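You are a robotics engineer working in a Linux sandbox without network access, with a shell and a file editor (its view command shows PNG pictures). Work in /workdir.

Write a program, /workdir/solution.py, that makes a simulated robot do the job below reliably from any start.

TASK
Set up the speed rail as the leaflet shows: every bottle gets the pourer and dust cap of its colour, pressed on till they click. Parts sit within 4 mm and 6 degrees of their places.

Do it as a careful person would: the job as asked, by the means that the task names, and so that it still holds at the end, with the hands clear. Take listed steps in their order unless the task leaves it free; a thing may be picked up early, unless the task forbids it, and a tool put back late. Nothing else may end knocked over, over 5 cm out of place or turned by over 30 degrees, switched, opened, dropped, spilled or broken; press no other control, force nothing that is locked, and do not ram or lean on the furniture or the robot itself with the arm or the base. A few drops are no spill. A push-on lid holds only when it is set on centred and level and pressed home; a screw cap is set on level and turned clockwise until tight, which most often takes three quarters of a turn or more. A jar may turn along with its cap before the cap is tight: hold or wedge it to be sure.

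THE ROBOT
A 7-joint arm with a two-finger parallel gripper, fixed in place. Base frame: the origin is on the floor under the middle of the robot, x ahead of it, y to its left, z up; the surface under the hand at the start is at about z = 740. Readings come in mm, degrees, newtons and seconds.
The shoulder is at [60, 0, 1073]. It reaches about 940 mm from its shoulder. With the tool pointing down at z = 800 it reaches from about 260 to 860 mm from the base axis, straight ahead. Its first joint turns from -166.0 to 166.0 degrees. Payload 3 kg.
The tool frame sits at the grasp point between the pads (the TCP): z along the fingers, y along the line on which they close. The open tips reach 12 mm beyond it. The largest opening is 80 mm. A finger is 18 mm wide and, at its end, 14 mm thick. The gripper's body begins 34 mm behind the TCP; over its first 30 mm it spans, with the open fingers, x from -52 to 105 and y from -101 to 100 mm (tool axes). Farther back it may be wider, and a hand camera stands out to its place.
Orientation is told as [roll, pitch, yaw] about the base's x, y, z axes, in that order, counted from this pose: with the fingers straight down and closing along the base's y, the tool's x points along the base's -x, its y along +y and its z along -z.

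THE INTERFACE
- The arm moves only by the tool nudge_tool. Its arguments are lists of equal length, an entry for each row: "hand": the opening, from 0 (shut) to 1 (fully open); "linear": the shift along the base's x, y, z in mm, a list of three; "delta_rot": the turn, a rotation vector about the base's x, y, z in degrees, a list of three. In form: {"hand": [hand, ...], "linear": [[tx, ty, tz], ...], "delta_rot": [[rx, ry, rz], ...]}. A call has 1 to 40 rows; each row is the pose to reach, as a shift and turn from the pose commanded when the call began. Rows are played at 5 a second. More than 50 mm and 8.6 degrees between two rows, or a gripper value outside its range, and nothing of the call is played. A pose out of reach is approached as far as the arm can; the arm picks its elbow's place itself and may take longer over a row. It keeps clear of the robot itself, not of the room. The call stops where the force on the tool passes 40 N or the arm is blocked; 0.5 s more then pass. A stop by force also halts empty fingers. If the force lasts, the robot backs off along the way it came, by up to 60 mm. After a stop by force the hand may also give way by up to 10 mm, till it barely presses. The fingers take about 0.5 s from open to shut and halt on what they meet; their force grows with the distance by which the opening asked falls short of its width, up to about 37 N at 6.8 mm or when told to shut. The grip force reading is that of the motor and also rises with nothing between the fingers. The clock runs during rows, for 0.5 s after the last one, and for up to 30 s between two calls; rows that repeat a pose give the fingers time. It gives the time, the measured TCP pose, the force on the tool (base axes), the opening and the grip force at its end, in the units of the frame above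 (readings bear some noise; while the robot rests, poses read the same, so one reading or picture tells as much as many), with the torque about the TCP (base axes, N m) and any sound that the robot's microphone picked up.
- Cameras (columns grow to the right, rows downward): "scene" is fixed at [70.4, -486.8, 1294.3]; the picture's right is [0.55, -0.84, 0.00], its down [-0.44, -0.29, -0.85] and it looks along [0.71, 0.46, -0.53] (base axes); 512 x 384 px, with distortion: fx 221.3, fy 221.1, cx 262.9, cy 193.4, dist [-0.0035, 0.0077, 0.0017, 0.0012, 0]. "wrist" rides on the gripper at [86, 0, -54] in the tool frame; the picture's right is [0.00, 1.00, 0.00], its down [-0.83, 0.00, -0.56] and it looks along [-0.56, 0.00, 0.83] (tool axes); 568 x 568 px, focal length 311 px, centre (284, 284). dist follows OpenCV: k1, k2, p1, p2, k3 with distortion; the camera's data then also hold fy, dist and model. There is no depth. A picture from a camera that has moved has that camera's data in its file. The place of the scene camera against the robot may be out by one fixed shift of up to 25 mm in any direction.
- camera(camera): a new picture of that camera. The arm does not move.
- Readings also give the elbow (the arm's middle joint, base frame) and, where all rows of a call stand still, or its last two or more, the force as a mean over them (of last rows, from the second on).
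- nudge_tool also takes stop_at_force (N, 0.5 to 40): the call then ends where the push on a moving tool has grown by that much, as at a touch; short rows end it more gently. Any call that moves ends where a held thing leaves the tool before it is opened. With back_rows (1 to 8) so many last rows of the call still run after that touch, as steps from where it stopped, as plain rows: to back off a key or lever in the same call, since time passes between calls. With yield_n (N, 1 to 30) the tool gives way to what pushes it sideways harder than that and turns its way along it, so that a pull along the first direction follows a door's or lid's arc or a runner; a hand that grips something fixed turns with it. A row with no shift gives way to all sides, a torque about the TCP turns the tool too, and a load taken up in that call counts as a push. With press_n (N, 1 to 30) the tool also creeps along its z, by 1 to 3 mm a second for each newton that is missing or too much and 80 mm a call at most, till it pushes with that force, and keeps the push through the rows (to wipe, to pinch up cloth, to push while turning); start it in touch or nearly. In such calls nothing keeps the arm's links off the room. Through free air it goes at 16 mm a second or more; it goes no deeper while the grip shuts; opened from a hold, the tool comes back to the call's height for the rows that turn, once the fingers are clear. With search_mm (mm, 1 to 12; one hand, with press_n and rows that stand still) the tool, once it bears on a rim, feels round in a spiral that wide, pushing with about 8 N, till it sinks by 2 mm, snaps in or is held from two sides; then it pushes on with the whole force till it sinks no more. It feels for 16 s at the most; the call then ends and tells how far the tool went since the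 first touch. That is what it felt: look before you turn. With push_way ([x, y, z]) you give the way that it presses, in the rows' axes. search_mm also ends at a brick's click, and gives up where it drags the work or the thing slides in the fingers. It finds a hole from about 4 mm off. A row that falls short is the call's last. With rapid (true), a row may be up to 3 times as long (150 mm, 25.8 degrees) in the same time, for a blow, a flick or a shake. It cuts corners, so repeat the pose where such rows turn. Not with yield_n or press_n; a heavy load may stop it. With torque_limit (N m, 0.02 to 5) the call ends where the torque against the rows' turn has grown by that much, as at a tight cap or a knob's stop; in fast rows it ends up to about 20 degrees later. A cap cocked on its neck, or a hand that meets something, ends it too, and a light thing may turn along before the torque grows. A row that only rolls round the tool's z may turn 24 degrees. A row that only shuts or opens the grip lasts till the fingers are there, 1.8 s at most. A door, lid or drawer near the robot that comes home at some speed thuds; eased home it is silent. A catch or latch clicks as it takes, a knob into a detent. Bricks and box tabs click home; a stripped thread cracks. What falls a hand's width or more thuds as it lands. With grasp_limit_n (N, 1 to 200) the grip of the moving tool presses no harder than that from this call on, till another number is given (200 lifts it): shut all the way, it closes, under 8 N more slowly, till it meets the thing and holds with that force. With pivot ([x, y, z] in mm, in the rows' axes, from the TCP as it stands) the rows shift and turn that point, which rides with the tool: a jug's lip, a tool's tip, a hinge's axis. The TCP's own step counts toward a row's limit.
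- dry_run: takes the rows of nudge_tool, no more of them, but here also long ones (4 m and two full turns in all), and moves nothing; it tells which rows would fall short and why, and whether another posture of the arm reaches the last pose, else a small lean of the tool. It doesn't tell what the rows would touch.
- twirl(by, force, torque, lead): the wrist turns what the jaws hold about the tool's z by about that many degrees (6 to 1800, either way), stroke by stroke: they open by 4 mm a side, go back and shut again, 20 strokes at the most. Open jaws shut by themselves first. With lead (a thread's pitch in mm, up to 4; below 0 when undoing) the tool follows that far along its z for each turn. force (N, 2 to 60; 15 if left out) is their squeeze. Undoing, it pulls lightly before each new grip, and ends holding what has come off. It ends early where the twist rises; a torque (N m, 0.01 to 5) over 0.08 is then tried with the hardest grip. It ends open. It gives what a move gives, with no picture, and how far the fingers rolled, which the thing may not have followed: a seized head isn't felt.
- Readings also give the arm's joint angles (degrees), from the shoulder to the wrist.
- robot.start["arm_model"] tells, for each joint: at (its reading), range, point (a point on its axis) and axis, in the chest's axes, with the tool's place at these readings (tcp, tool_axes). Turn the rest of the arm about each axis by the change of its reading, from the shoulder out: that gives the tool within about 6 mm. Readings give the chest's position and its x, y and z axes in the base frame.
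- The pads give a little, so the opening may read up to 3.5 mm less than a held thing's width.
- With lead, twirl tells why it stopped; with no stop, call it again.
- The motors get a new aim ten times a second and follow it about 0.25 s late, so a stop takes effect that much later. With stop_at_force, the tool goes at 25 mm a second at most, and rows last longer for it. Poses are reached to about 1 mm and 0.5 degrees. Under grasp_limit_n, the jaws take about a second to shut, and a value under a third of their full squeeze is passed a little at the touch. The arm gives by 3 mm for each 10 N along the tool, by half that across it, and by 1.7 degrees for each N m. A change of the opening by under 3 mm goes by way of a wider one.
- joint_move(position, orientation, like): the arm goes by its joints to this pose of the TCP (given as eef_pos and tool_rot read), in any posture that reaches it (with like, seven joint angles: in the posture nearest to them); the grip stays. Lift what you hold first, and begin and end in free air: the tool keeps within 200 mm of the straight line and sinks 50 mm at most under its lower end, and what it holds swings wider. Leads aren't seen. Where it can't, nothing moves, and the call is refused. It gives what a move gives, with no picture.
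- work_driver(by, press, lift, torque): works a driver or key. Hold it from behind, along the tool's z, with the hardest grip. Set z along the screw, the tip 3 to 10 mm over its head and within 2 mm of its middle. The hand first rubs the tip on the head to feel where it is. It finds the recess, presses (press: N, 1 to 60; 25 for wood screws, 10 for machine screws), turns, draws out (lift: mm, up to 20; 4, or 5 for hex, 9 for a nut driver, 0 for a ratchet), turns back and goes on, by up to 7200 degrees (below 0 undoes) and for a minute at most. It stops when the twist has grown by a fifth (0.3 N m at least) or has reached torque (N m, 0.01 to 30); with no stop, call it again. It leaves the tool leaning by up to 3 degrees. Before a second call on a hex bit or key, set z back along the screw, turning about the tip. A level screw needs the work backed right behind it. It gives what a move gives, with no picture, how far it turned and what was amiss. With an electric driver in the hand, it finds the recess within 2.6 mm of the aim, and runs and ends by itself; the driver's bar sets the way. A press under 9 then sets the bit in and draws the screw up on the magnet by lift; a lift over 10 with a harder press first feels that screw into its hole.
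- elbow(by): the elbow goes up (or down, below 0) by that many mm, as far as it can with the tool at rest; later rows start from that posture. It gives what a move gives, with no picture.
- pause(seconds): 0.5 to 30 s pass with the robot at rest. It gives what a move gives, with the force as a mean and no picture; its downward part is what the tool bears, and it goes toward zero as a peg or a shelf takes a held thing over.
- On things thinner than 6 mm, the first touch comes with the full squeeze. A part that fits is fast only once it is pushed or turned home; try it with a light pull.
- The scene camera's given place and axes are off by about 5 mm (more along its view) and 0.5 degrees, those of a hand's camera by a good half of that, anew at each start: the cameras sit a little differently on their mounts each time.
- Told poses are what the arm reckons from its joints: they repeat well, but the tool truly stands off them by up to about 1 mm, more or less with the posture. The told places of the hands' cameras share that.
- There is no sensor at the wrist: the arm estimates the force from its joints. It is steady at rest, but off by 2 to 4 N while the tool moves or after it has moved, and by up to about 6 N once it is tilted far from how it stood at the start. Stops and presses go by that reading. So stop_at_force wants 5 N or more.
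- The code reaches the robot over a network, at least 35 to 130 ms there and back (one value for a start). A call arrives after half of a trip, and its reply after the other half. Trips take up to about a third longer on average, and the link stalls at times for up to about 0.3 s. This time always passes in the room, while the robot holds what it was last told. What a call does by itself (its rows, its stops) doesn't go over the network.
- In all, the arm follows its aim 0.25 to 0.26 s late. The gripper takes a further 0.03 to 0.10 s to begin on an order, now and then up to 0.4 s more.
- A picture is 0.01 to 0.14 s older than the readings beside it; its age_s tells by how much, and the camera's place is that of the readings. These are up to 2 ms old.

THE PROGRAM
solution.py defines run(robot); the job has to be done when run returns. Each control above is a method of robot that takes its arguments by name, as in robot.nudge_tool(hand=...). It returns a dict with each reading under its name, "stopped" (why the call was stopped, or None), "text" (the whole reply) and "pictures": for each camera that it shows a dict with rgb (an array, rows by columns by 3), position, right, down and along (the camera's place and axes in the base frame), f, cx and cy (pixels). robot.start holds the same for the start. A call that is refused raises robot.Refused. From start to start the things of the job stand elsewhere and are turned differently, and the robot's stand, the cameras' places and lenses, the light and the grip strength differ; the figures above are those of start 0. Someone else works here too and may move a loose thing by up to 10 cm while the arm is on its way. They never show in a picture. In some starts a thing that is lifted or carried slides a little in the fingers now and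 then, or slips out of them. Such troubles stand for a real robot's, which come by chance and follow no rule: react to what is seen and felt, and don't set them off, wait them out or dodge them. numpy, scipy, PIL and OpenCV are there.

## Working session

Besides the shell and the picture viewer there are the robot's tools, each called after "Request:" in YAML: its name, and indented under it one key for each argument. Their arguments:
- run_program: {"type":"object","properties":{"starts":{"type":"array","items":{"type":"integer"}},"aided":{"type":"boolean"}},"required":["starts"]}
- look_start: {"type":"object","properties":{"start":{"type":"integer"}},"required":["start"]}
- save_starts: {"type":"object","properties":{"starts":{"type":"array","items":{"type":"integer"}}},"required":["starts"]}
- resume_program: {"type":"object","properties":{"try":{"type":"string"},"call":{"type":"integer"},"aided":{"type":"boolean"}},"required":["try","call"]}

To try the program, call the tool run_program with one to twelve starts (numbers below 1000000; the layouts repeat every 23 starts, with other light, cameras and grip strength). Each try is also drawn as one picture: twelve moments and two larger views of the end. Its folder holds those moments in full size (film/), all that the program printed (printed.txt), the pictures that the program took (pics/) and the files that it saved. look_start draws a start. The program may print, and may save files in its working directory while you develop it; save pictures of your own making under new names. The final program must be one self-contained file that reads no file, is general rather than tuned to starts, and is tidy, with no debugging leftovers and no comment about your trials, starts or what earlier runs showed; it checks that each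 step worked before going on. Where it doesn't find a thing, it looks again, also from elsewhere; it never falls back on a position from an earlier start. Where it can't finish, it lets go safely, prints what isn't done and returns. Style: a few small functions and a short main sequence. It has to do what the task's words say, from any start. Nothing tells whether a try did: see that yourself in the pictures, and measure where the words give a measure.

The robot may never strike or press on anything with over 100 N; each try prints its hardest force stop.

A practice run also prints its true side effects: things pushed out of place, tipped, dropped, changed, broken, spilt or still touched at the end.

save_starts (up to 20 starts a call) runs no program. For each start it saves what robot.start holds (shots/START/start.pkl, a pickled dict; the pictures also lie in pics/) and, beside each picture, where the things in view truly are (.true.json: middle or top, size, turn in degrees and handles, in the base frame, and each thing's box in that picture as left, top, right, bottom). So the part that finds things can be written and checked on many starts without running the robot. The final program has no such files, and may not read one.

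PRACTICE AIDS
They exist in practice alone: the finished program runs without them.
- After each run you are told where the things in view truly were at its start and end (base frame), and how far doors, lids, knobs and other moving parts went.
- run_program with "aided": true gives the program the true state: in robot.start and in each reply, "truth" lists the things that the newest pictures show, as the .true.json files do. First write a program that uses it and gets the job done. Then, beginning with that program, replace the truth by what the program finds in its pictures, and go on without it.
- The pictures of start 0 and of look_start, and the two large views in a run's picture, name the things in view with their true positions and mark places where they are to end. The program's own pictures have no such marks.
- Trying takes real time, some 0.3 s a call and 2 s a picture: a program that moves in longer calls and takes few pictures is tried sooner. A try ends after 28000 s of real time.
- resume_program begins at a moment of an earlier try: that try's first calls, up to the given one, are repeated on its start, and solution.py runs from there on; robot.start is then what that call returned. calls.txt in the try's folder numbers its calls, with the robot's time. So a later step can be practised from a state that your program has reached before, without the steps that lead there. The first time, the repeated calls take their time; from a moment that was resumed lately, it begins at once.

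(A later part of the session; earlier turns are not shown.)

```bash
cd /workdir && cat src/f_eyes.py src/g_job.py dev/trace.py
```

```text
# ---------------------------------------------------------------- looking

CLEARLY_THERE = 0.4  # the least likeness of a part in close views


class Eyes:
    """Takes the wrist camera to where it sees well, and keeps the world up to date."""

    def __init__(self, arm):
        self.arm, self.world, self.correction = arm, arm.world, np.eye(4)

    def snap(self):
        return View(self.arm.robot.camera(camera="wrist")["pictures"]["wrist"], self.correction, self.arm.reply["grip_width"])

    def view_poses(self, point, distance):
        """Tool poses that have the point in the clear part of the picture, the camera's places, and what each costs."""
        yaw, pitch, across, up, farther = grid((-80, -40, 0, 40, 80, 120), range(-35, 40, 18), (-27, 0, 27), (-3, 12, 27), (0, 50, 110)).T
        rotation = tool_rotation(pitch[:, None] * Y, yaw + bearing(point))
        sight = unit(np.c_[np.tan(np.radians(np.c_[across, -up])), np.ones(len(up))]) @ CAMERA_MOUNT[:3, :3].T
        eyes = point - (distance + farther)[:, None] * np.einsum("nij,nj->ni", rotation, sight)
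        cost = abs(yaw) / 12 + abs(pitch) / 6 + abs(across) / 9 + abs(up - 12) / 6 + farther / 6
        return frame(rotation, eyes - rotation @ CAMERA_MOUNT[:3, 3]), eyes, cost

    def look(self, point, sides, distance, part=None):
        """Views of the point from as near to these directions as the arm gets."""
        poses, eyes, cost = self.view_poses(point, distance)
        cost += 1000 * (self.arm.clearance(poses, joint_room=12) < 22) - 4 * np.clip(self.world.in_sight(point, eyes, part), -12, 12)
        views = []
        for side in sides:
            apart = np.min([between(unit(eyes - point), unit(view.pose[:3, 3] - point)) for view in views], 0, initial=36)
            for k in np.argsort(cost + 0.8 * between(unit(eyes - point), side) - 1.5 * apart)[:5]:
                if cost[k] < 900 and self.arm.try_travel(poses[k]):
                    views.append(self.snap())
                    break
        return views

    def look_closely(self, part, point):
        sides = heading(bearing(-point) + np.array([80, 0, -80]), np.array([64, 52, 64]))
        return self.look(point, sides, 150 + 0.6 * part.shape.length, part)

    def find_bench(self):
        """Finds the rail and the leaflet, and on the rail's marks how the camera truly sits."""
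        arm, world, views = self.arm, self.world, []
        for side in (15, 45, -15, 75, -45, 30, 0):
            arm.unwind(side)
            views.append(self.snap())
            grey, bench = max(guess_bench(views[-1]), key=first, default=(0, None))
            if grey > 0.7:
                break
        else:
            raise Trouble("the rail is not in sight")
        world.bench, world.leaflet = bench, find_leaflet(views, bench)
        for yaw, pitch, roll in ((0, -10, 0), (70, 20, 0), (0, 10, 25), (-70, 20, 0), (0, 10, -25), (0, 35, 0)):
            rotation = tool_rotation((roll, pitch, 0), bearing(bench[:3, 0]) + yaw)
            if arm.try_travel(frame(rotation, apply(bench, (-70, 50, RAIL_TOP)) - rotation @ apply(CAMERA_MOUNT, (0, -50, 355)))):
                views.append(self.snap())
        views += self.sweep()
        self.correction, world.bench = calibrate(views, bench)
        views = [View(view.picture, self.correction, view.opening) for view in views]
        world.leaflet = find_leaflet(views, world.bench)
        return views

    def sweep(self, shift=0):
        """Views of the whole table."""
        views = []
        for x, y in [(-190, y) for y in (-420, -140, 140, 420)] + [(110, y) for y in (420, 140, -140, -420)]:
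            point = apply(self.world.bench, (x + shift, y + shift, BOARD))
            views += self.look(point, heading(bearing(-point) + shift + np.array([75, -75]), 68), 340)
        return views

    def survey(self):
        """Finds the bench and all the parts."""
        views = self.find_bench()
        self.world.unknown = 0
        find_parts(self.world, views, self.world.parts)
        if missing := [part for part in self.world.parts if part.foot is None]:
            self.search(missing)
        for part in sorted(self.world.placed(), key=lambda part: bearing(part.foot)):
            self.locate(part)

    def measure(self, part):
        """Looks closely at where the part is thought to be; tells whether it is there."""
        centre = part.foot + part.shape.length / 2 * part.axis
        views = self.look_closely(part, centre)
        guesses = [part] + [guess for _, guess in guess_poses(self.world, views, part, centre)]
        score, found = max((settle(views, guess) for guess in guesses), key=first)
        if len(views) > 1 and score > CLEARLY_THERE:
            part.foot, part.axis = found.foot, found.axis
            return True
        return False

    def search(self, parts, near=None):
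        """Looks for parts round a place, then all over the table, twice from different sides."""
        for shift in ([] if near is None else [None]) + [40, -40]:
            if shift is None:
                views = self.look(near * (1, 1, 0) + BOARD * UP, heading(bearing(-near) + np.array([130, 45, -45, -130]), 66), 270)
            else:
                views = self.sweep(shift)
            find_parts(self.world, views, parts)
            for part in parts:
                if part.foot is not None and not self.measure(part):
                    part.foot = None
            parts = [part for part in parts if part.foot is None]
            if not parts:
                return

    def locate(self, part):
        if not self.measure(part):
            self.search([part], near=part.foot)

    def confirm(self, part):
        """Tells from one picture whether the part is still where it was."""
        view = self.snap()
        score, found = fit_pose([view], part, lambda rows: (part.middle + rows @ [X, Y], np.tile(part.axis, (len(rows), 1))), (1.5, 1.5))
        return score > 0.3 and norm(found.foot - part.foot) < 4

    def check_seat(self, part, goal):
        """Looks at a part from the front of the rail; it is done if it sits at its goal. Gives the views."""
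        views = self.look(goal.middle, heading(bearing(-self.world.bench[:3, 0]) + np.array([33, -33]), 35), 130 + 0.7 * part.shape.length, part)
        score, found = settle(views, goal)
        part.foot, part.axis = found.foot, found.axis
        part.done = score > CLEARLY_THERE and norm(found.foot - goal.foot) < 4 and between(found.axis, UP) < 5
        return views


# ---------------------------------------------------------------- handling the parts

HOVER = 45.0  # how far over a grasp or a goal the last straight stretch begins


def hover_over(pose):
    """The pose from which the fingers come down on either side of a part."""
    return shifted(pose, HOVER * unit(UP - pose[2, 1] * pose[:3, 1]))


def take(arm, part, hold, stance):
    """From the hover pose, grips the part."""
    stop = arm.play(line(arm.pose, stance.pose, 5), settle=1, stop_at_force=10)
    if stop and norm((arm.pose - stance.pose)[:3, 3]) > 3:
        raise Trouble(f"the way down to the {part} is blocked")
    if abs(arm.grip(0) - hold.width + 0.5) > 4.5:
        arm.grip(stance.opening)
        raise Trouble(f"the fingers missed the {part}")
    arm.held, part.foot, part.done = part.moved(inv(arm.pose)), None, False


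def rise(arm, by=HOVER):
    if stop := arm.play(line(arm.pose, shifted(arm.pose, by * UP), 8)):
        raise Trouble(stop)


def pose_for(arm, goal, about):
    """The tool's pose, turned about like this one, at which the held part is at the goal."""
    rotation = turn(swing(about[:3, :3] @ arm.held.axis, goal.axis)) @ about[:3, :3]
    return frame(rotation, goal.foot - rotation @ arm.held.foot)


def carry(arm, eyes, move):
    """Brings the held part over its goal; gives the pose at which it will be there."""
    arm.travel(shifted(pose_for(arm, move.goal, move.drop.pose), HOVER * UP))
    score, held = fit_in_hand(eyes.snap(), arm.held)
    if score > 0.3 and norm(held.foot - arm.held.foot) > 2.5:
        arm.held = held
        arm.travel(shifted(pose_for(arm, move.goal, move.drop.pose), HOVER * UP))
    return pose_for(arm, move.goal, move.drop.pose)


def lower(arm, pose, beyond, force):
    """Goes down to the pose, and a little beyond, until it meets this force; gives the height left."""
    arm.play(line(arm.pose, shifted(pose, -beyond * UP), 3.5), settle=1, stop_at_force=force)
    return (arm.pose - pose)[2, 3]


def feel_in(arm, force):
    """Feels round for the hole on whose rim the held part has landed."""
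    arm.play([arm.pose], settle=5, press_n=force, search_mm=5, push_way=[0, 0, -1])
    arm.pose = read_pose(arm.reply)


def set_down(arm, pose, into_pocket):
    if lower(arm, pose, 1, 7) > 8 and into_pocket:
        feel_in(arm, 9)
        lower(arm, frame(arm.pose[:3, :3], (*arm.pose[:2, 3], pose[2, 3])), 1, 7)


def press_on(arm, pose):
    arm.heard = ""
    lower(arm, pose, 6, 14)
    if "snap" not in arm.heard:
        feel_in(arm, 16)
    if "snap" not in arm.heard:
        raise Trouble(f"the {arm.held} did not click")


def let_go(arm, part, opening):
    left = arm.held.moved(arm.pose)
    arm.grip(opening)
    arm.held, part.foot, part.axis = None, left.foot, left.axis
    rise(arm)


def carry_out(arm, eyes, move):
    """Makes one move and checks how it ended."""
    part, goal = move.part, move.goal
    arm.travel(hover_over(move.pick.pose), opening=move.pick.opening)
    if not eyes.confirm(part):
        return eyes.locate(part)
    take(arm, part, move.hold, move.pick)
    part.moves += 1
    rise(arm)
    pose = carry(arm, eyes, move)
    if goal.done and arm.world.host(part):
        press_on(arm, pose)
    else:
        set_down(arm, pose, goal.done)
    let_go(arm, part, move.drop.opening)
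    if not goal.done:
        eyes.locate(part)
    elif part.shape is BOTTLE:
        face_label(arm, eyes, part)
    else:
        eyes.check_seat(part, goal)


def face_label(arm, eyes, bottle):
    """Turns a bottle in its pocket until its label faces the front."""
    world, hold = arm.world, min(holds(BOTTLE), key=lambda hold: hold.cost)
    for _ in range(5):
        views = eyes.check_seat(bottle, world.seated(bottle))
        off = wrap(bearing(-world.bench[:3, 0]) - label_bearing(views, bottle))
        if not bottle.done or abs(off) < 3:
            return
        start = frame(turn((bearing(bottle.foot) + 20 - off / 2) * UP), bottle.foot) @ hold.pose
        end = frame(turn((bearing(bottle.foot) + 20 + off / 2) * UP), world.seated(bottle).foot) @ hold.pose
        arm.travel(hover_over(start), opening=42)
        take(arm, bottle, hold, Stance(0, start, 42))
        rise(arm, 4)
        arm.play(interpolate(arm.pose, shifted(end, 4 * UP), arm.chain.points[0], 40))
        lower(arm, end, 1, 7)
        let_go(arm, bottle, 42)


def run(robot):
    world = World([Part(shape, colour) for shape in STEPS for colour in (["steel"] if shape is JIGGER else COLOURS)])
    arm = Arm(robot, world)
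    eyes = Eyes(arm)
    eyes.survey()
    for part in world.placed():
        if part.shape is not BOTTLE and will_be_hemmed_in(arm, part):
            while not part.moves and (move := plan_clearing(arm, part)):
                carry_out(arm, eyes, move)
    for part in sorted(world.placed(), key=lambda part: (STEPS.index(part.shape), part.upright)):
        for _ in range(4):
            if not part.done:
                carry_out(arm, eyes, plan_seating(arm, part))
    arm.unwind(bearing(world.bench[:3, 3]))


# ======== development tracing (never part of the final file)
import pickle as _pickle, time as _time, traceback as _tb
np.set_printoptions(precision=1, suppress=True, linewidth=200)
_S = dict(truth={}, n=0, pics=[], arm=None, depth=0, t=0)
_NAME = dict(black='rum', yellow='pineapple', white='syrup', red='bitter', green='lime')
def _log(*a): print('%4d %5.0f %4.0f' % (_S['n'], _S['t'], _time.process_time()), ' ' * _S['depth'], *a, file=_S['f'], flush=True)
def _tname(p): return 'short jigger' if p.shape is JIGGER else f'small {_NAME[p.colour]} bottle' if p.shape is BOTTLE else str(p)
def _err(p):
    if p is None or p.foot is None: return 'nowhere'
    w = _S['arm'].world; s = f'{apply(inv(w.bench), p.foot)} tilt {between(p.axis, UP):.1f}'
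    t = _S['truth'].get(_tname(p))
    return s + (f" ERR {p.foot + p.axis * p.shape.length / 2 - t['centre']} truetilt {t['tilt']} yaw {t['yaw']}" if t else '')
class _Robot:
    def __init__(s, r): s.r, s.start, s.Refused = r, r.start, r.Refused
    def __getattr__(s, k):
        def call(**kw):
            rep = getattr(s.r, k)(**kw); _S['n'] += 1; _S['t'] = rep.get('t', _S['t'])
            if k == 'camera':
                _S['truth'].update({t['name']: t for t in rep.get('truth', [])}); p = rep['pictures'][kw['camera']]; a = _S['arm']
                _S['pics'].append(dict(p, rgb=cv2.imencode('.png', p['rgb'])[1], n=_S['n'], tag=_S.get('tag'), truth=rep.get('truth'), opening=a.reply['grip_width'], pose=a.pose,
                                       held=a.held and (str(a.held), a.held.foot, a.held.axis), parts=[(str(q), q.foot, q.axis, q.done) for q in a.world.parts]))
            elif k == 'dry_run':
                if 'fall short' in rep['text']: _log('DRY', rep['text'][:260].replace('\n', ' '), np.array(_S['arm'].reply['joint angles']))
            elif rep['stopped'] or rep.get('heard') or 'press_n' in kw or 'out of reach' in rep['text'] or k != 'nudge_tool':
                _log('>', k, {a: b for a, b in kw.items() if a not in ('hand', 'linear', 'delta_rot', 'like', 'position', 'orientation')}, 'STOP' if rep['stopped'] else '', (rep['stopped'] or '')[:110], rep.get('heard'), 'F', rep['wrist_force'], 'w', rep['grip_width'], 'at', rep['eef_pos'], rep['text'].split('\n')[0][:300] if 'press_n' in kw else '')
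            return rep
        return call
def _wrap(owner, name, before=None, after=None):
    g = owner if isinstance(owner, dict) else None
    f = g.get(name) if g else getattr(owner, name, None)
    if f is None: return
    def w(*a, **k):
        if before: _log(name, before(*a, **k))
        _S['depth'] += 1; old = _S.get('tag'); _S['tag'] = name + ' ' + ' '.join(str(x) for x in a if isinstance(x, Part))
        try: r = f(*a, **k)
        except Exception as e:
            if not getattr(e, 'told', 0): _log('EXC', name, repr(e)); e.told = 1
            raise
        finally: _S['depth'] -= 1; _S['tag'] = old
        if after: _log(name, '=', after(r, *a, **k))
        return r
    g.__setitem__(name, w) if g else setattr(owner, name, w)
def _desc(m):
    if not m: return 'NONE'
    h = m.hold; sl = np.degrees(np.arctan2(-h.pose[0, 2], -h.pose[2, 2])); q = h.pose[:3, 3] + 3 * h.pose[:3, 2]
    return f"{m.part} -> {'SEAT' if m.goal.done else _err(m.goal).split(' ERR')[0]} " + 'h%.0f sl%.0f off%.1f cost %.0f+%.0f+%.0f lean %.0f op %d' % (q[2], sl, abs(q[0]), h.cost, m.pick.cost, m.drop.cost, between(m.pick.pose[:3, 2], -UP), m.pick.opening)
def _q(a): return f"q {np.round(a.reply['joint angles'])} ik {np.round(a.chain.solve(a.pose[None])[0][0])}"
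_G = globals()
_wrap(Arm, '__init__', after=lambda r, s, *a: _S.update(arm=s))
_wrap(Eyes, '__init__', after=lambda r, s, *a: _S.update(eyes=s))
_wrap(Eyes, 'find_bench', after=lambda r, s: f"{len(r)} {s.world.bench[:3, 3]} {s.correction[:3, 3]} leaflet {(inv(s.world.bench) @ s.world.leaflet)[:3, 3]}")
_wrap(Eyes, 'measure', after=lambda r, s, p, *a: f"{p} {r} {max(_S.pop('sc', [0])):.2f} {_err(p)}")
_wrap(Eyes, 'search', before=lambda s, ps, near=None: [str(p) for p in ps])
_wrap(Eyes, 'confirm', after=lambda r, s, p: f"{r} {_S['fit'][0]:.2f} {_S['fit'][1].foot - p.foot}")
_wrap(Eyes, 'check_seat', after=lambda r, s, p, *g: f"{p} {p.done} {max(_S.pop('sc', [0])):.2f} {_err(p)}")
_wrap(_G, 'find_parts', after=lambda r, w, v, ps, *a: [str(p) for p in ps if p.foot is None])
_wrap(_G, 'carry_out', before=lambda a, e, m: _desc(m))
_wrap(_G, 'carry')
_wrap(_G, 'recover', before=lambda *a: '')
_wrap(_G, 'take', after=lambda r, a, p, h, st: f"w {a.reply['grip_width']} of {h.width:.1f} F {a.reply['finger_force']} {_q(a)}")
_wrap(_G, 'fit_in_hand', after=lambda r, v, h, *a: f"{r[0]:.2f} shift {r[1].foot - h.foot} swing {swing(h.axis, r[1].axis)[1]:.1f} | prior {_err(h.moved(_S['arm'].pose)).split('tilt', 1)[1]} | fit {_err(r[1].moved(_S['arm'].pose)).split('tilt', 1)[1]}")
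_wrap(_G, 'lower', after=lambda r, a, *x: f"{r:.1f} F {a.reply['wrist_force']}")
_wrap(_G, 'label_bearing', after=lambda r, v, b: r)
def _spy(name, note):
    f = _G[name]
    def w(*a, **k):
        r = f(*a, **k); note(r); return r
    _G[name] = w
_spy('settle', lambda r: _S.setdefault('sc', []).append(r[0]) if not _S['tag'].startswith('find_parts') else None)
_spy('fit_pose', lambda r: _S.update(fit=r))
_run = run
def run(robot):
    _S['f'] = open('log.txt', 'w')
    try: _run(_Robot(robot))
    except Exception: _log(_tb.format_exc()); print(_tb.format_exc()[-400:])
    w = _S['arm'].world; _log('END', [str(p) for p in w.parts if not p.done])
    _pickle.dump(dict(shots=_S['pics'], bench=w.bench, leaflet=w.leaflet, C=_S['eyes'].correction), open('shots.pkl', 'wb'))
```

```bash
cd /workdir && cat src/c_vision.py src/d_find.py
```

```text
# ---------------------------------------------------------------- pictures

EDGE_MARKS, TINT_MARKS = 72, 18
EDGE_TRUST = dict(paint=1.0, label=1.0, steel=0.7, black=0.6, glass=0.7, mirror=0.4)


def ramp(value, zero, one):
    return np.clip((value - zero) / (one - zero), 0, 1)


def blur(image, sigma):
    return cv2.GaussianBlur(image.astype(np.float32), (0, 0), sigma)


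def sample(image, pixels):
    """The image's values at a table of pixel positions; zero outside."""
    return cv2.remap(image, pixels.astype(np.float32), None, cv2.INTER_LINEAR)


class View:
    """A picture from the wrist camera, whose true pose differs from the told one by the correction."""

    def __init__(self, picture, correction, opening):
        axes = Rotation.from_matrix(np.c_[picture["right"], picture["down"], picture["along"]]).as_matrix()
        self.told, self.correction, self.opening = frame(axes, picture["position"]), correction, opening
        self.picture, self.rgb, self.focus = picture, np.asarray(picture["rgb"], np.uint8), picture["f"]
        self.centre = np.float32([picture["cx"], picture["cy"]]) - 0.5

    @property
    def pose(self):
        return self.told @ self.correction

    def pixels(self, in_camera):
        return in_camera[..., :2] * (self.focus / np.maximum(in_camera[..., 2:], 1)) + self.centre

    def project(self, points):
        return self.pixels(apply(inv(self.pose), points))

    def on_level(self, pixels, height):
        rays = np.c_[(pixels - self.centre) / self.focus, np.ones(len(pixels))] @ self.pose[:3, :3].T
        return self.pose[:3, 3] + rays * (height - self.pose[2, 3]) / rays[:, 2:]

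    @cached_property
    def free(self):
        """1 where the hand does not hide the room."""
        free, to_camera = np.ones(self.rgb.shape[:2], np.float32), inv(CAMERA_MOUNT @ self.correction)
        for low, high in hand_boxes(self.opening)[:7]:
            corners = self.pixels(apply(to_camera, grid(*zip(low - 2, high + 2))))
            cv2.fillConvexPoly(free, cv2.convexHull(corners.astype(np.int32)), 0)
        return free

    @cached_property
    def tints(self):
        """For each colour, how much each pixel looks like it."""
        red, green, blue = cv2.split(np.log(blur(self.rgb, 0.8) + 12))
        rosy, sunny = red - green, green - blue
        pale = np.interp(green, (3, 4, 4.8, 5.6), (0.9, 1, 0.8, 0.35)).astype(np.float32) - rosy - sunny
        pale -= np.clip(np.percentile(pale[self.free > 0], 35), -0.2, 0.1)
        plain = ramp(abs(rosy - 0.4 * sunny), 0.25, 0.12)
        dark = ramp(pale, 0.15, 0.35) * ramp(green, 5.05, 4.75)
        return dict(red=ramp(rosy - 0.4 * sunny, 0.35, 0.65), green=ramp(rosy - 0.3 * sunny, -0.15, -0.35),
                    yellow=ramp(sunny - 1.5 * rosy, 0.35, 0.65) * ramp(rosy, -0.05, 0.03),
                    black=np.maximum(dark, ramp(green, 3.7, 3.3)) * ramp(abs(rosy - 0.4 * sunny - 0.1), 0.4, 0.22), steel=ramp(pale, -0.05, 0.4) * plain,
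                    white=ramp(pale, 0.05, 0.3) * ramp(green - pale, 4.1, 4.4) * plain)

    @cached_property
    def edges(self):
        """Edge normals as vectors of the doubled angle, about 1 long on a clear edge; from blurred to sharp."""
        shade = np.log(blur(self.rgb, 0.7) + 25)
        dx, dy = (cv2.Scharr(shade, -1, *order, scale=1 / 32) for order in ((1, 0), (0, 1)))
        xx, yy, xy = (dx * dx).sum(2), (dy * dy).sum(2), (dx * dy).sum(2)
        edges = np.dstack([xx - yy, 2 * xy]) / (np.sqrt((xx + yy) * blur(xx + yy, 1.5)) + 0.002)[..., None]
        edges *= self.free[..., None]
        return [blur(edges, 3) * 2, blur(edges, 1.3) * 1.2, edges * 0.85]


@cache
def sketches(shape):
    """The shape as seen from each rise over its x axis: both ends of short edge strokes, then spots on and beside its paint."""
    def clear(points, way):
        ray = points[:, None] + np.geomspace(1, 150, 30)[:, None] * way
        within = (ray[..., 2] > 0) & (ray[..., 2] < shape.length)
        return ~(within & (norm(ray[..., :2], axis=2) < shape.radius_at(ray[..., 2]) - 0.2)).any(1)

    def spaced(weights, count):
        return np.searchsorted(np.cumsum(weights), (np.arange(count) + 0.5) * weights.sum() / count)

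    def curves(eye):
        for finish, profile in shape.pieces:
            for height, radius in profile:
                sharp = height in profile[[0, -1], 0] and (shape.profile == (height, radius)).all(1).sum() == 1
                yield finish, sharp, height * UP + radius * circle
            for low, high in zip(profile, profile[1:]):
                cosine, side = (high - low)[1] / (high - low)[0] * eye[2] / eye[0], np.linspace(low, high, len(circle))
                for angle in np.degrees(np.arccos(cosine)) * np.array([-1, 1]) if abs(cosine) < 1 else ():
                    yield finish, True, side[:, :1] * UP + side[:, 1:] * heading(angle)

    def sketch(eye):
        finish, sharp, lines = map(np.array, zip(*curves(eye)))
        finish, sharp = finish.repeat(len(circle)), sharp.repeat(len(circle))
        starts, strokes = lines.reshape(-1, 3), np.gradient(lines, axis=1).reshape(-1, 3)
        seen, rim = clear(starts, eye) * norm(np.cross(strokes, eye), axis=1), clear(starts, -eye)
        edge = spaced(seen * (sharp | rim) * [EDGE_TRUST[name] for name in finish], EDGE_MARKS)
        border = starts[spaced(seen * (finish == "paint") * (rim + 0.01), TINT_MARKS)] - middle
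        beside = border + 5 * unit(border - np.outer(border @ eye, eye))
        facing = circle[spaced(np.maximum(circle @ eye + 0.05, 0), TINT_MARKS)]
        on = facing * (shape.radius_at(shape.middle) - 2.5) + np.resize([-3, 3], (TINT_MARKS, 1)) * UP
        return np.vstack([starts[edge], (starts + unit(strokes))[edge], middle + on, middle + beside])

    circle, middle = heading(np.arange(0, 360, 6)), shape.middle * UP
    return np.float32([sketch(eye).T for eye in heading(0, np.arange(-88, 90, 4))])


def edge_support(view, starts, ends, sharpness):
    """How well the picture's edges run along these strokes."""
    dx, dy = ends[..., 0] - starts[..., 0], ends[..., 1] - starts[..., 1]
    edge = sample(view.edges[sharpness], starts)
    return np.maximum((edge[..., 0] * (dy * dy - dx * dx) - edge[..., 1] * 2 * dx * dy) / (dx * dx + dy * dy + 1e-9), -0.2)


def likeness(views, part, middles, axes, sharpness=2):
    """How much the views look as if the part were in each of these poses (about 0 to 1)."""
    totals = np.zeros((5, len(middles)))
    for view in views:
        feet, up = apply(inv(view.pose), middles - part.shape.middle * axes), axes @ view.pose[:3, :3]
        eye = -unit(feet + part.shape.middle * up)
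        across = unit(np.cross(up, eye))
        marks = sketches(part.shape)[np.minimum((180 - between(eye, up)) // 4, 44).astype(int)]
        marks = np.float32(np.stack([np.cross(across, up), across, up], 2)) @ marks + np.float32(feet[..., None])
        starts, ends, spots = np.split(view.pixels(marks.transpose(0, 2, 1)), [EDGE_MARKS, 2 * EDGE_MARKS], 1)
        free = sample(view.free, spots)
        inside, outside = np.split(sample(view.tints[part.colour], spots) * free, 2, 1)
        totals += [values.mean(1) for values in (edge_support(view, starts, ends, sharpness), sample(view.free, starts),
                                                 inside, outside, free)]
    edges, (inside, outside) = totals[0] / (totals[1] + 0.1), totals[2:4] / (totals[4] + 0.1)
    return (0.8 * edges + 0.2 * (inside - outside)) * ramp(inside, -0.05, 0.3)


def climb(score, start, spread, rounds=16):
    """The numbers near the start with the best score, and that score; from blurred edges to sharp ones."""
    random, best, scatter = np.random.default_rng(0), np.array(start, float), np.diag(np.square(spread))
    for step in range(rounds):
        steps = random.multivariate_normal(0 * best, scatter, 40 * len(best))
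        elite = steps[np.argsort(score(best + steps, (step > 0) + (step > 6)))[-4 * len(best):]]
        best, scatter = best + elite.mean(0), 0.3 * scatter + 0.7 * elite.T @ elite / len(elite)
    return best, score(best[None], 2)[0]


# ---------------------------------------------------------------- finding things in pictures

TAG_COLOURS = dict(green=(60, 130, 40), red=(200, 40, 35), white=(225, 215, 200), yellow=(225, 185, 40))


def guess_bench(view):
    """Frames that put the rail's red and green tags on blobs of those colours, each with how grey the rail then is."""
    def blobs(colour):
        _, _, stats, centres = cv2.connectedComponentsWithStats(np.uint8(view.tints[colour] > 0.5))
        return view.on_level(centres[1:][stats[1:, cv2.CC_STAT_AREA] > 20], RAIL_TOP)

    top = np.r_[grid([37], range(-205, 210, 15), [RAIL_TOP]), grid([-37, -20, 0, 20], range(-149, 212, 72), [RAIL_TOP])]
    for red, green, twist in product(blobs("red"), blobs("green"), (0, -2, 2, -4, 4)):
        if 60 < norm(red - green) < 85:
            rotation = turn((bearing(red - green) - 90 + twist) * UP)
            bench = frame(rotation, (red + green) / 2 - rotation @ (TAG_X, -77, RAIL_TOP))
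            yield sample(view.tints["steel"], view.project(apply(bench, top))[None]).mean() - abs(twist) / 300, bench


def landmarks():
    """The tags on the rail and the holes in the block: their places and how they look from above, 2 pixels a mm."""
    def pattern(cover, colour, ground):
        return np.float32(ground + np.clip(cover + 0.5, 0, 1)[..., None] * np.subtract(colour, ground))

    x, y = abs(np.mgrid[-15:16, -60:61] / 2)
    for colour, rgb in TAG_COLOURS.items():
        yield np.array([TAG_X, POCKET_Y[colour], RAIL_TOP]), pattern(np.minimum(5 - x, 24 - y), rgb, (85, 80, 78))
    for hole in BLOCK_HOLES:
        yield np.array(hole), pattern(9.25 - np.hypot(*np.mgrid[-26:27, -26:27] / 2), (30, 20, 10), (200, 150, 90))


def sight_landmarks(view, bench):
    """The place and the pixel of each landmark that the view shows clearly."""
    for place, pattern in landmarks():
        rows, columns = np.add(pattern.shape[:2], 80)
        patch = place + grid(range(rows), range(columns), [0]) / 2 - (rows // 2 / 2, columns // 2 / 2, 0)
        pixels = view.project(apply(bench, patch)).reshape(rows, columns, 2)
        fits = cv2.matchTemplate(np.float32(sample(view.rgb, pixels)), pattern, cv2.TM_CCOEFF_NORMED)
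        row, column = np.unravel_index(fits.argmax(), fits.shape)
        found = pixels[row:row + rows - 80, column:column + columns - 80]
        if fits.max() > 0.84 and sample(view.free, found).min() > 0.5:
            yield place, found[len(found) // 2, found.shape[1] // 2]


def calibrate(views, bench):
    """The camera's correction and the bench frame that explain the landmarks in all views."""
    sightings = [(inv(view.told), *sighting) for view in views for sighting in sight_landmarks(view, bench)]
    if len(sightings) < 20:
        raise Trouble("too little of the rail is in sight")
    to_told, places, pixels = map(np.array, zip(*sightings))

    def frames(numbers):
        return frame(turn(numbers[:3]), numbers[3:6]), bench @ frame(turn(numbers[6] * UP), (*numbers[7:], 0))

    def misses(numbers):
        correction, moved = frames(numbers)
        return (views[0].pixels(apply(inv(correction) @ to_told @ moved, places[:, None])[:, 0]) - pixels).ravel()

    fit = least_squares(misses, np.zeros(9), loss="soft_l1", f_scale=0.3)
    if np.median(abs(fit.fun)) > 1:
        raise Trouble("the pictures of the rail do not agree")
    return frames(fit.x)


def find_leaflet(views, bench):
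    """The frame of the leaflet's foot edge, where white paper borders on the wood."""
    def poses(numbers):
        return bench @ frame(turn(numbers[:, 2:] * UP) @ turn(30 * Y), numbers * (1, 1, 0) + TABLE * UP)

    def contrast(numbers, sharpness):
        gap, total = (14, 6, 2.5)[sharpness], 0
        for out, view in product((gap, -gap), views):
            border = np.r_[grid([0], range(-200, 201, 20), [-out]), grid([0], [-210 - out, 210 + out], range(10, 150, 15))]
            total -= out * sample(view.tints["steel"] * view.free, view.project(apply(poses(numbers), border))).mean(1)
        return total

    tries = grid(range(110, 240, 10), range(-200, 201, 10), range(-12, 13, 4))
    return poses(climb(contrast, tries[contrast(tries, 0).argmax()], (6, 6, 2))[0][None])[0]


def views_of(world, views, part, point):
    """The nearest few of the views that show this point."""
    views = [view for view in views if sample(view.free, view.project(point + part.shape.radius * CORNERS)[None]).mean() > 0.7]
    views.sort(key=lambda view: norm(view.pose[:3, 3] - point))
    return [view for view in views if world.in_sight(point, view.pose[None, :3, 3], part)[0] > 0][:5]


def over_wood(world, view):
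    """A weight for each pixel: high where the background is the bare table or board."""
    def outline(pose, box):
        return cv2.convexHull(view.project(apply(pose, grid(*zip(*box)))).astype(np.int32))

    weight = np.ones_like(view.free)
    for fixture in (outline(world.bench, RAIL_BOX), outline(world.leaflet, LEAFLET_BOX)):
        cv2.fillConvexPoly(weight, fixture, 0.12)
    return weight * view.free


def likely_spots(world, views, part):
    """Free spots of the table over which the views agree on the part's colour, the likeliest first."""
    xs, ys = range(-400, 340, 3), range(-680, 680, 3)
    flat, found = apply(world.bench, grid(xs, ys, [0])).reshape(len(xs), len(ys), 3), []
    for height in part.shape.shows_at:
        spots, agreed, seen = flat + (world.ground(flat) + height)[..., None] * UP, 0, 0.7
        for view in views:
            pixels, weight = view.project(spots), over_wood(world, view)
            tint = np.maximum(view.tints[part.colour], 0.5 * (part.shape is BOTTLE) * view.tints["steel"])
            agreed, seen = agreed + sample(tint * weight, pixels), seen + sample(weight, pixels)
        blob = blur(agreed / seen, part.shape.radius / 6) - 0.7 * blur(agreed / seen, part.shape.radius / 2)
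        peaks = (blob == ndimage.maximum_filter(blob, 5, mode="constant", cval=1)) & (blob > 0.03)
        free = world.distance(spots[peaks], world.placed([part])) > 0.4 * part.shape.radius
        found += zip(blob[peaks][free], spots[peaks][free])
    spots = []
    for _, spot in sorted(found, key=first, reverse=True):
        if all(norm((spot - other)[:2]) > 0.7 * part.shape.radius for other in spots):
            spots.append(spot)
    return spots[:8]


def fit_pose(views, part, poses, spread):
    """The best of a family of poses, each made from a row of numbers near zero: (likeness, part)."""
    numbers, score = climb(lambda rows, sharpness: likeness(views, part, *poses(rows), sharpness), np.zeros(len(spread)), spread)
    return score, part.at(*(values[0] for values in poses(numbers[None])))


def settle(views, guess):
    """Fits a roughly known pose to the views; its height and slope change only if that is clearly better."""
    across, rise = turn(swing(UP, guess.axis)).T[:2], 90 - between(guess.axis, UP)

    def slid(rows):
        return guess.middle + rows * (1, 1, 0), heading(bearing(guess.axis) + np.degrees(rows[:, 2] / guess.shape.length), rise)

    def loose(rows):
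        return level.middle + rows[:, :3], unit(level.axis + rows[:, 3:] @ across / guess.shape.length)

    score, level = fit_pose(views, guess, slid, (3, 3, 6))
    better, tilted = fit_pose(views, guess, loose, (2, 2, 3, 5, 5))
    return (better, tilted) if better > score + (0.06 if rise > 89 else 0.015) else (score, level)


def guess_poses(world, views, part, spot):
    """The best standing pose near this spot and the best lying ones, either way round, each after its likeness."""
    def best(axis, along):
        forward = heading(bearing(axis))
        spots = spot + grid(along, np.linspace(-0.4, 0.4, 5) * shape.radius) @ [forward, np.cross(UP, forward)]
        axes = np.tile(axis, (len(spots), 1))
        middles = world.resting(shape, spots, axes)
        scores = likeness(views, part, middles, axes, 0)
        return scores.max(), part.at(middles[scores.argmax()], axis)

    shape = part.shape
    shifts = shape.middle - np.arange(0.2 * shape.length, 0.75 * shape.length, 4.5)
    lying = [best(heading(*angles), shifts) for angles in product(range(0, 360, 12), shape.rises)]
    one_way = max(lying, key=first)
    other_way = max((pair for pair in lying if pair[1].axis[:2] @ one_way[1].axis[:2] < 0), key=first)
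    return best(UP, np.linspace(-0.4, 0.4, 5) * shape.radius), one_way, other_way


def recognise(world, views, part, spots):
    """The poses near these spots that look most like the part, each after its likeness."""
    guesses = []
    for spot in spots:
        near = views_of(world, views, part, spot)
        guesses += [(*guess, near) for guess in guess_poses(world, near[:4], part, spot)] if len(near) > 1 else []
    return [settle(near, guess) for _, guess, near in sorted(guesses, key=first)[-6:]]


def find_parts(world, views, parts):
    """Gives each of these parts the pose that looks most like it; those that are not seen get none."""
    for part in parts:
        part.foot = None
    def turn_of(part):  # the things that are hardest to mistake come first
        return 3 if part.shape is not BOTTLE else dict(black=1, white=2).get(part.colour, 0)

    for _, group in groupby(sorted(parts, key=turn_of), turn_of):
        finds = [(*find, part) for part in group for find in recognise(world, views, part, likely_spots(world, views, part))]
        for score, found, part in sorted(finds, key=first, reverse=True):
            if score > 0.25 and part.foot is None and world.distance(found.skin, world.placed()).min() > -7:
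                part.foot, part.axis = found.foot, found.axis


def fit_in_hand(view, held):
    """The pose in the tool frame of the part in the fingers, which may have slid or swung between the pads."""
    tool = view.told @ inv(CAMERA_MOUNT)

    def slipped(rows):
        swung = turn(rows[:, 3:] * Y)
        return apply(tool, swung @ held.middle + rows[:, :3]), swung @ held.axis @ tool[:3, :3].T

    near, far = (fit_pose([view], held, slipped, spread) for spread in ((1, 0.4, 1, 1.5), (4, 0.4, 4, 8)))
    score, found = far if far[0] > near[0] + 0.05 else near
    return score, found.moved(inv(tool))


def label_bearing(views, bottle):
    """The direction in which a standing bottle's label faces; where no view shows it, the middle of the hidden side."""
    angles, printed = np.arange(360), np.zeros(360)
    half_width, contrast = (42, 0.14) if bottle.colour == "white" else (67, 0.6)  # on white only the lettering shows
    band = bottle.foot + bottle.shape.radius * heading(angles) + np.r_[76, 46:67][:, None, None] * UP
    for view in views:
        blue = np.log(sample(view.rgb, view.project(band))[..., 2] + 12.0)
        differs = ndimage.grey_closing(ramp(abs(blue - blue[0]).max(0), 0.7 * contrast, 1.3 * contrast), 9, mode="wrap")
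        facing = ramp(abs(wrap(angles - bearing(view.pose[:3, 3] - bottle.foot))), 62, 45)
        printed += (differs - 0.5) * facing * sample(view.free, view.project(band)).min(0)
    inside = ndimage.uniform_filter1d(printed, 2 * half_width + 1, mode="wrap")
    return (inside + 0.1 * ndimage.gaussian_filter1d(inside, 30, mode="wrap")).argmax()
```

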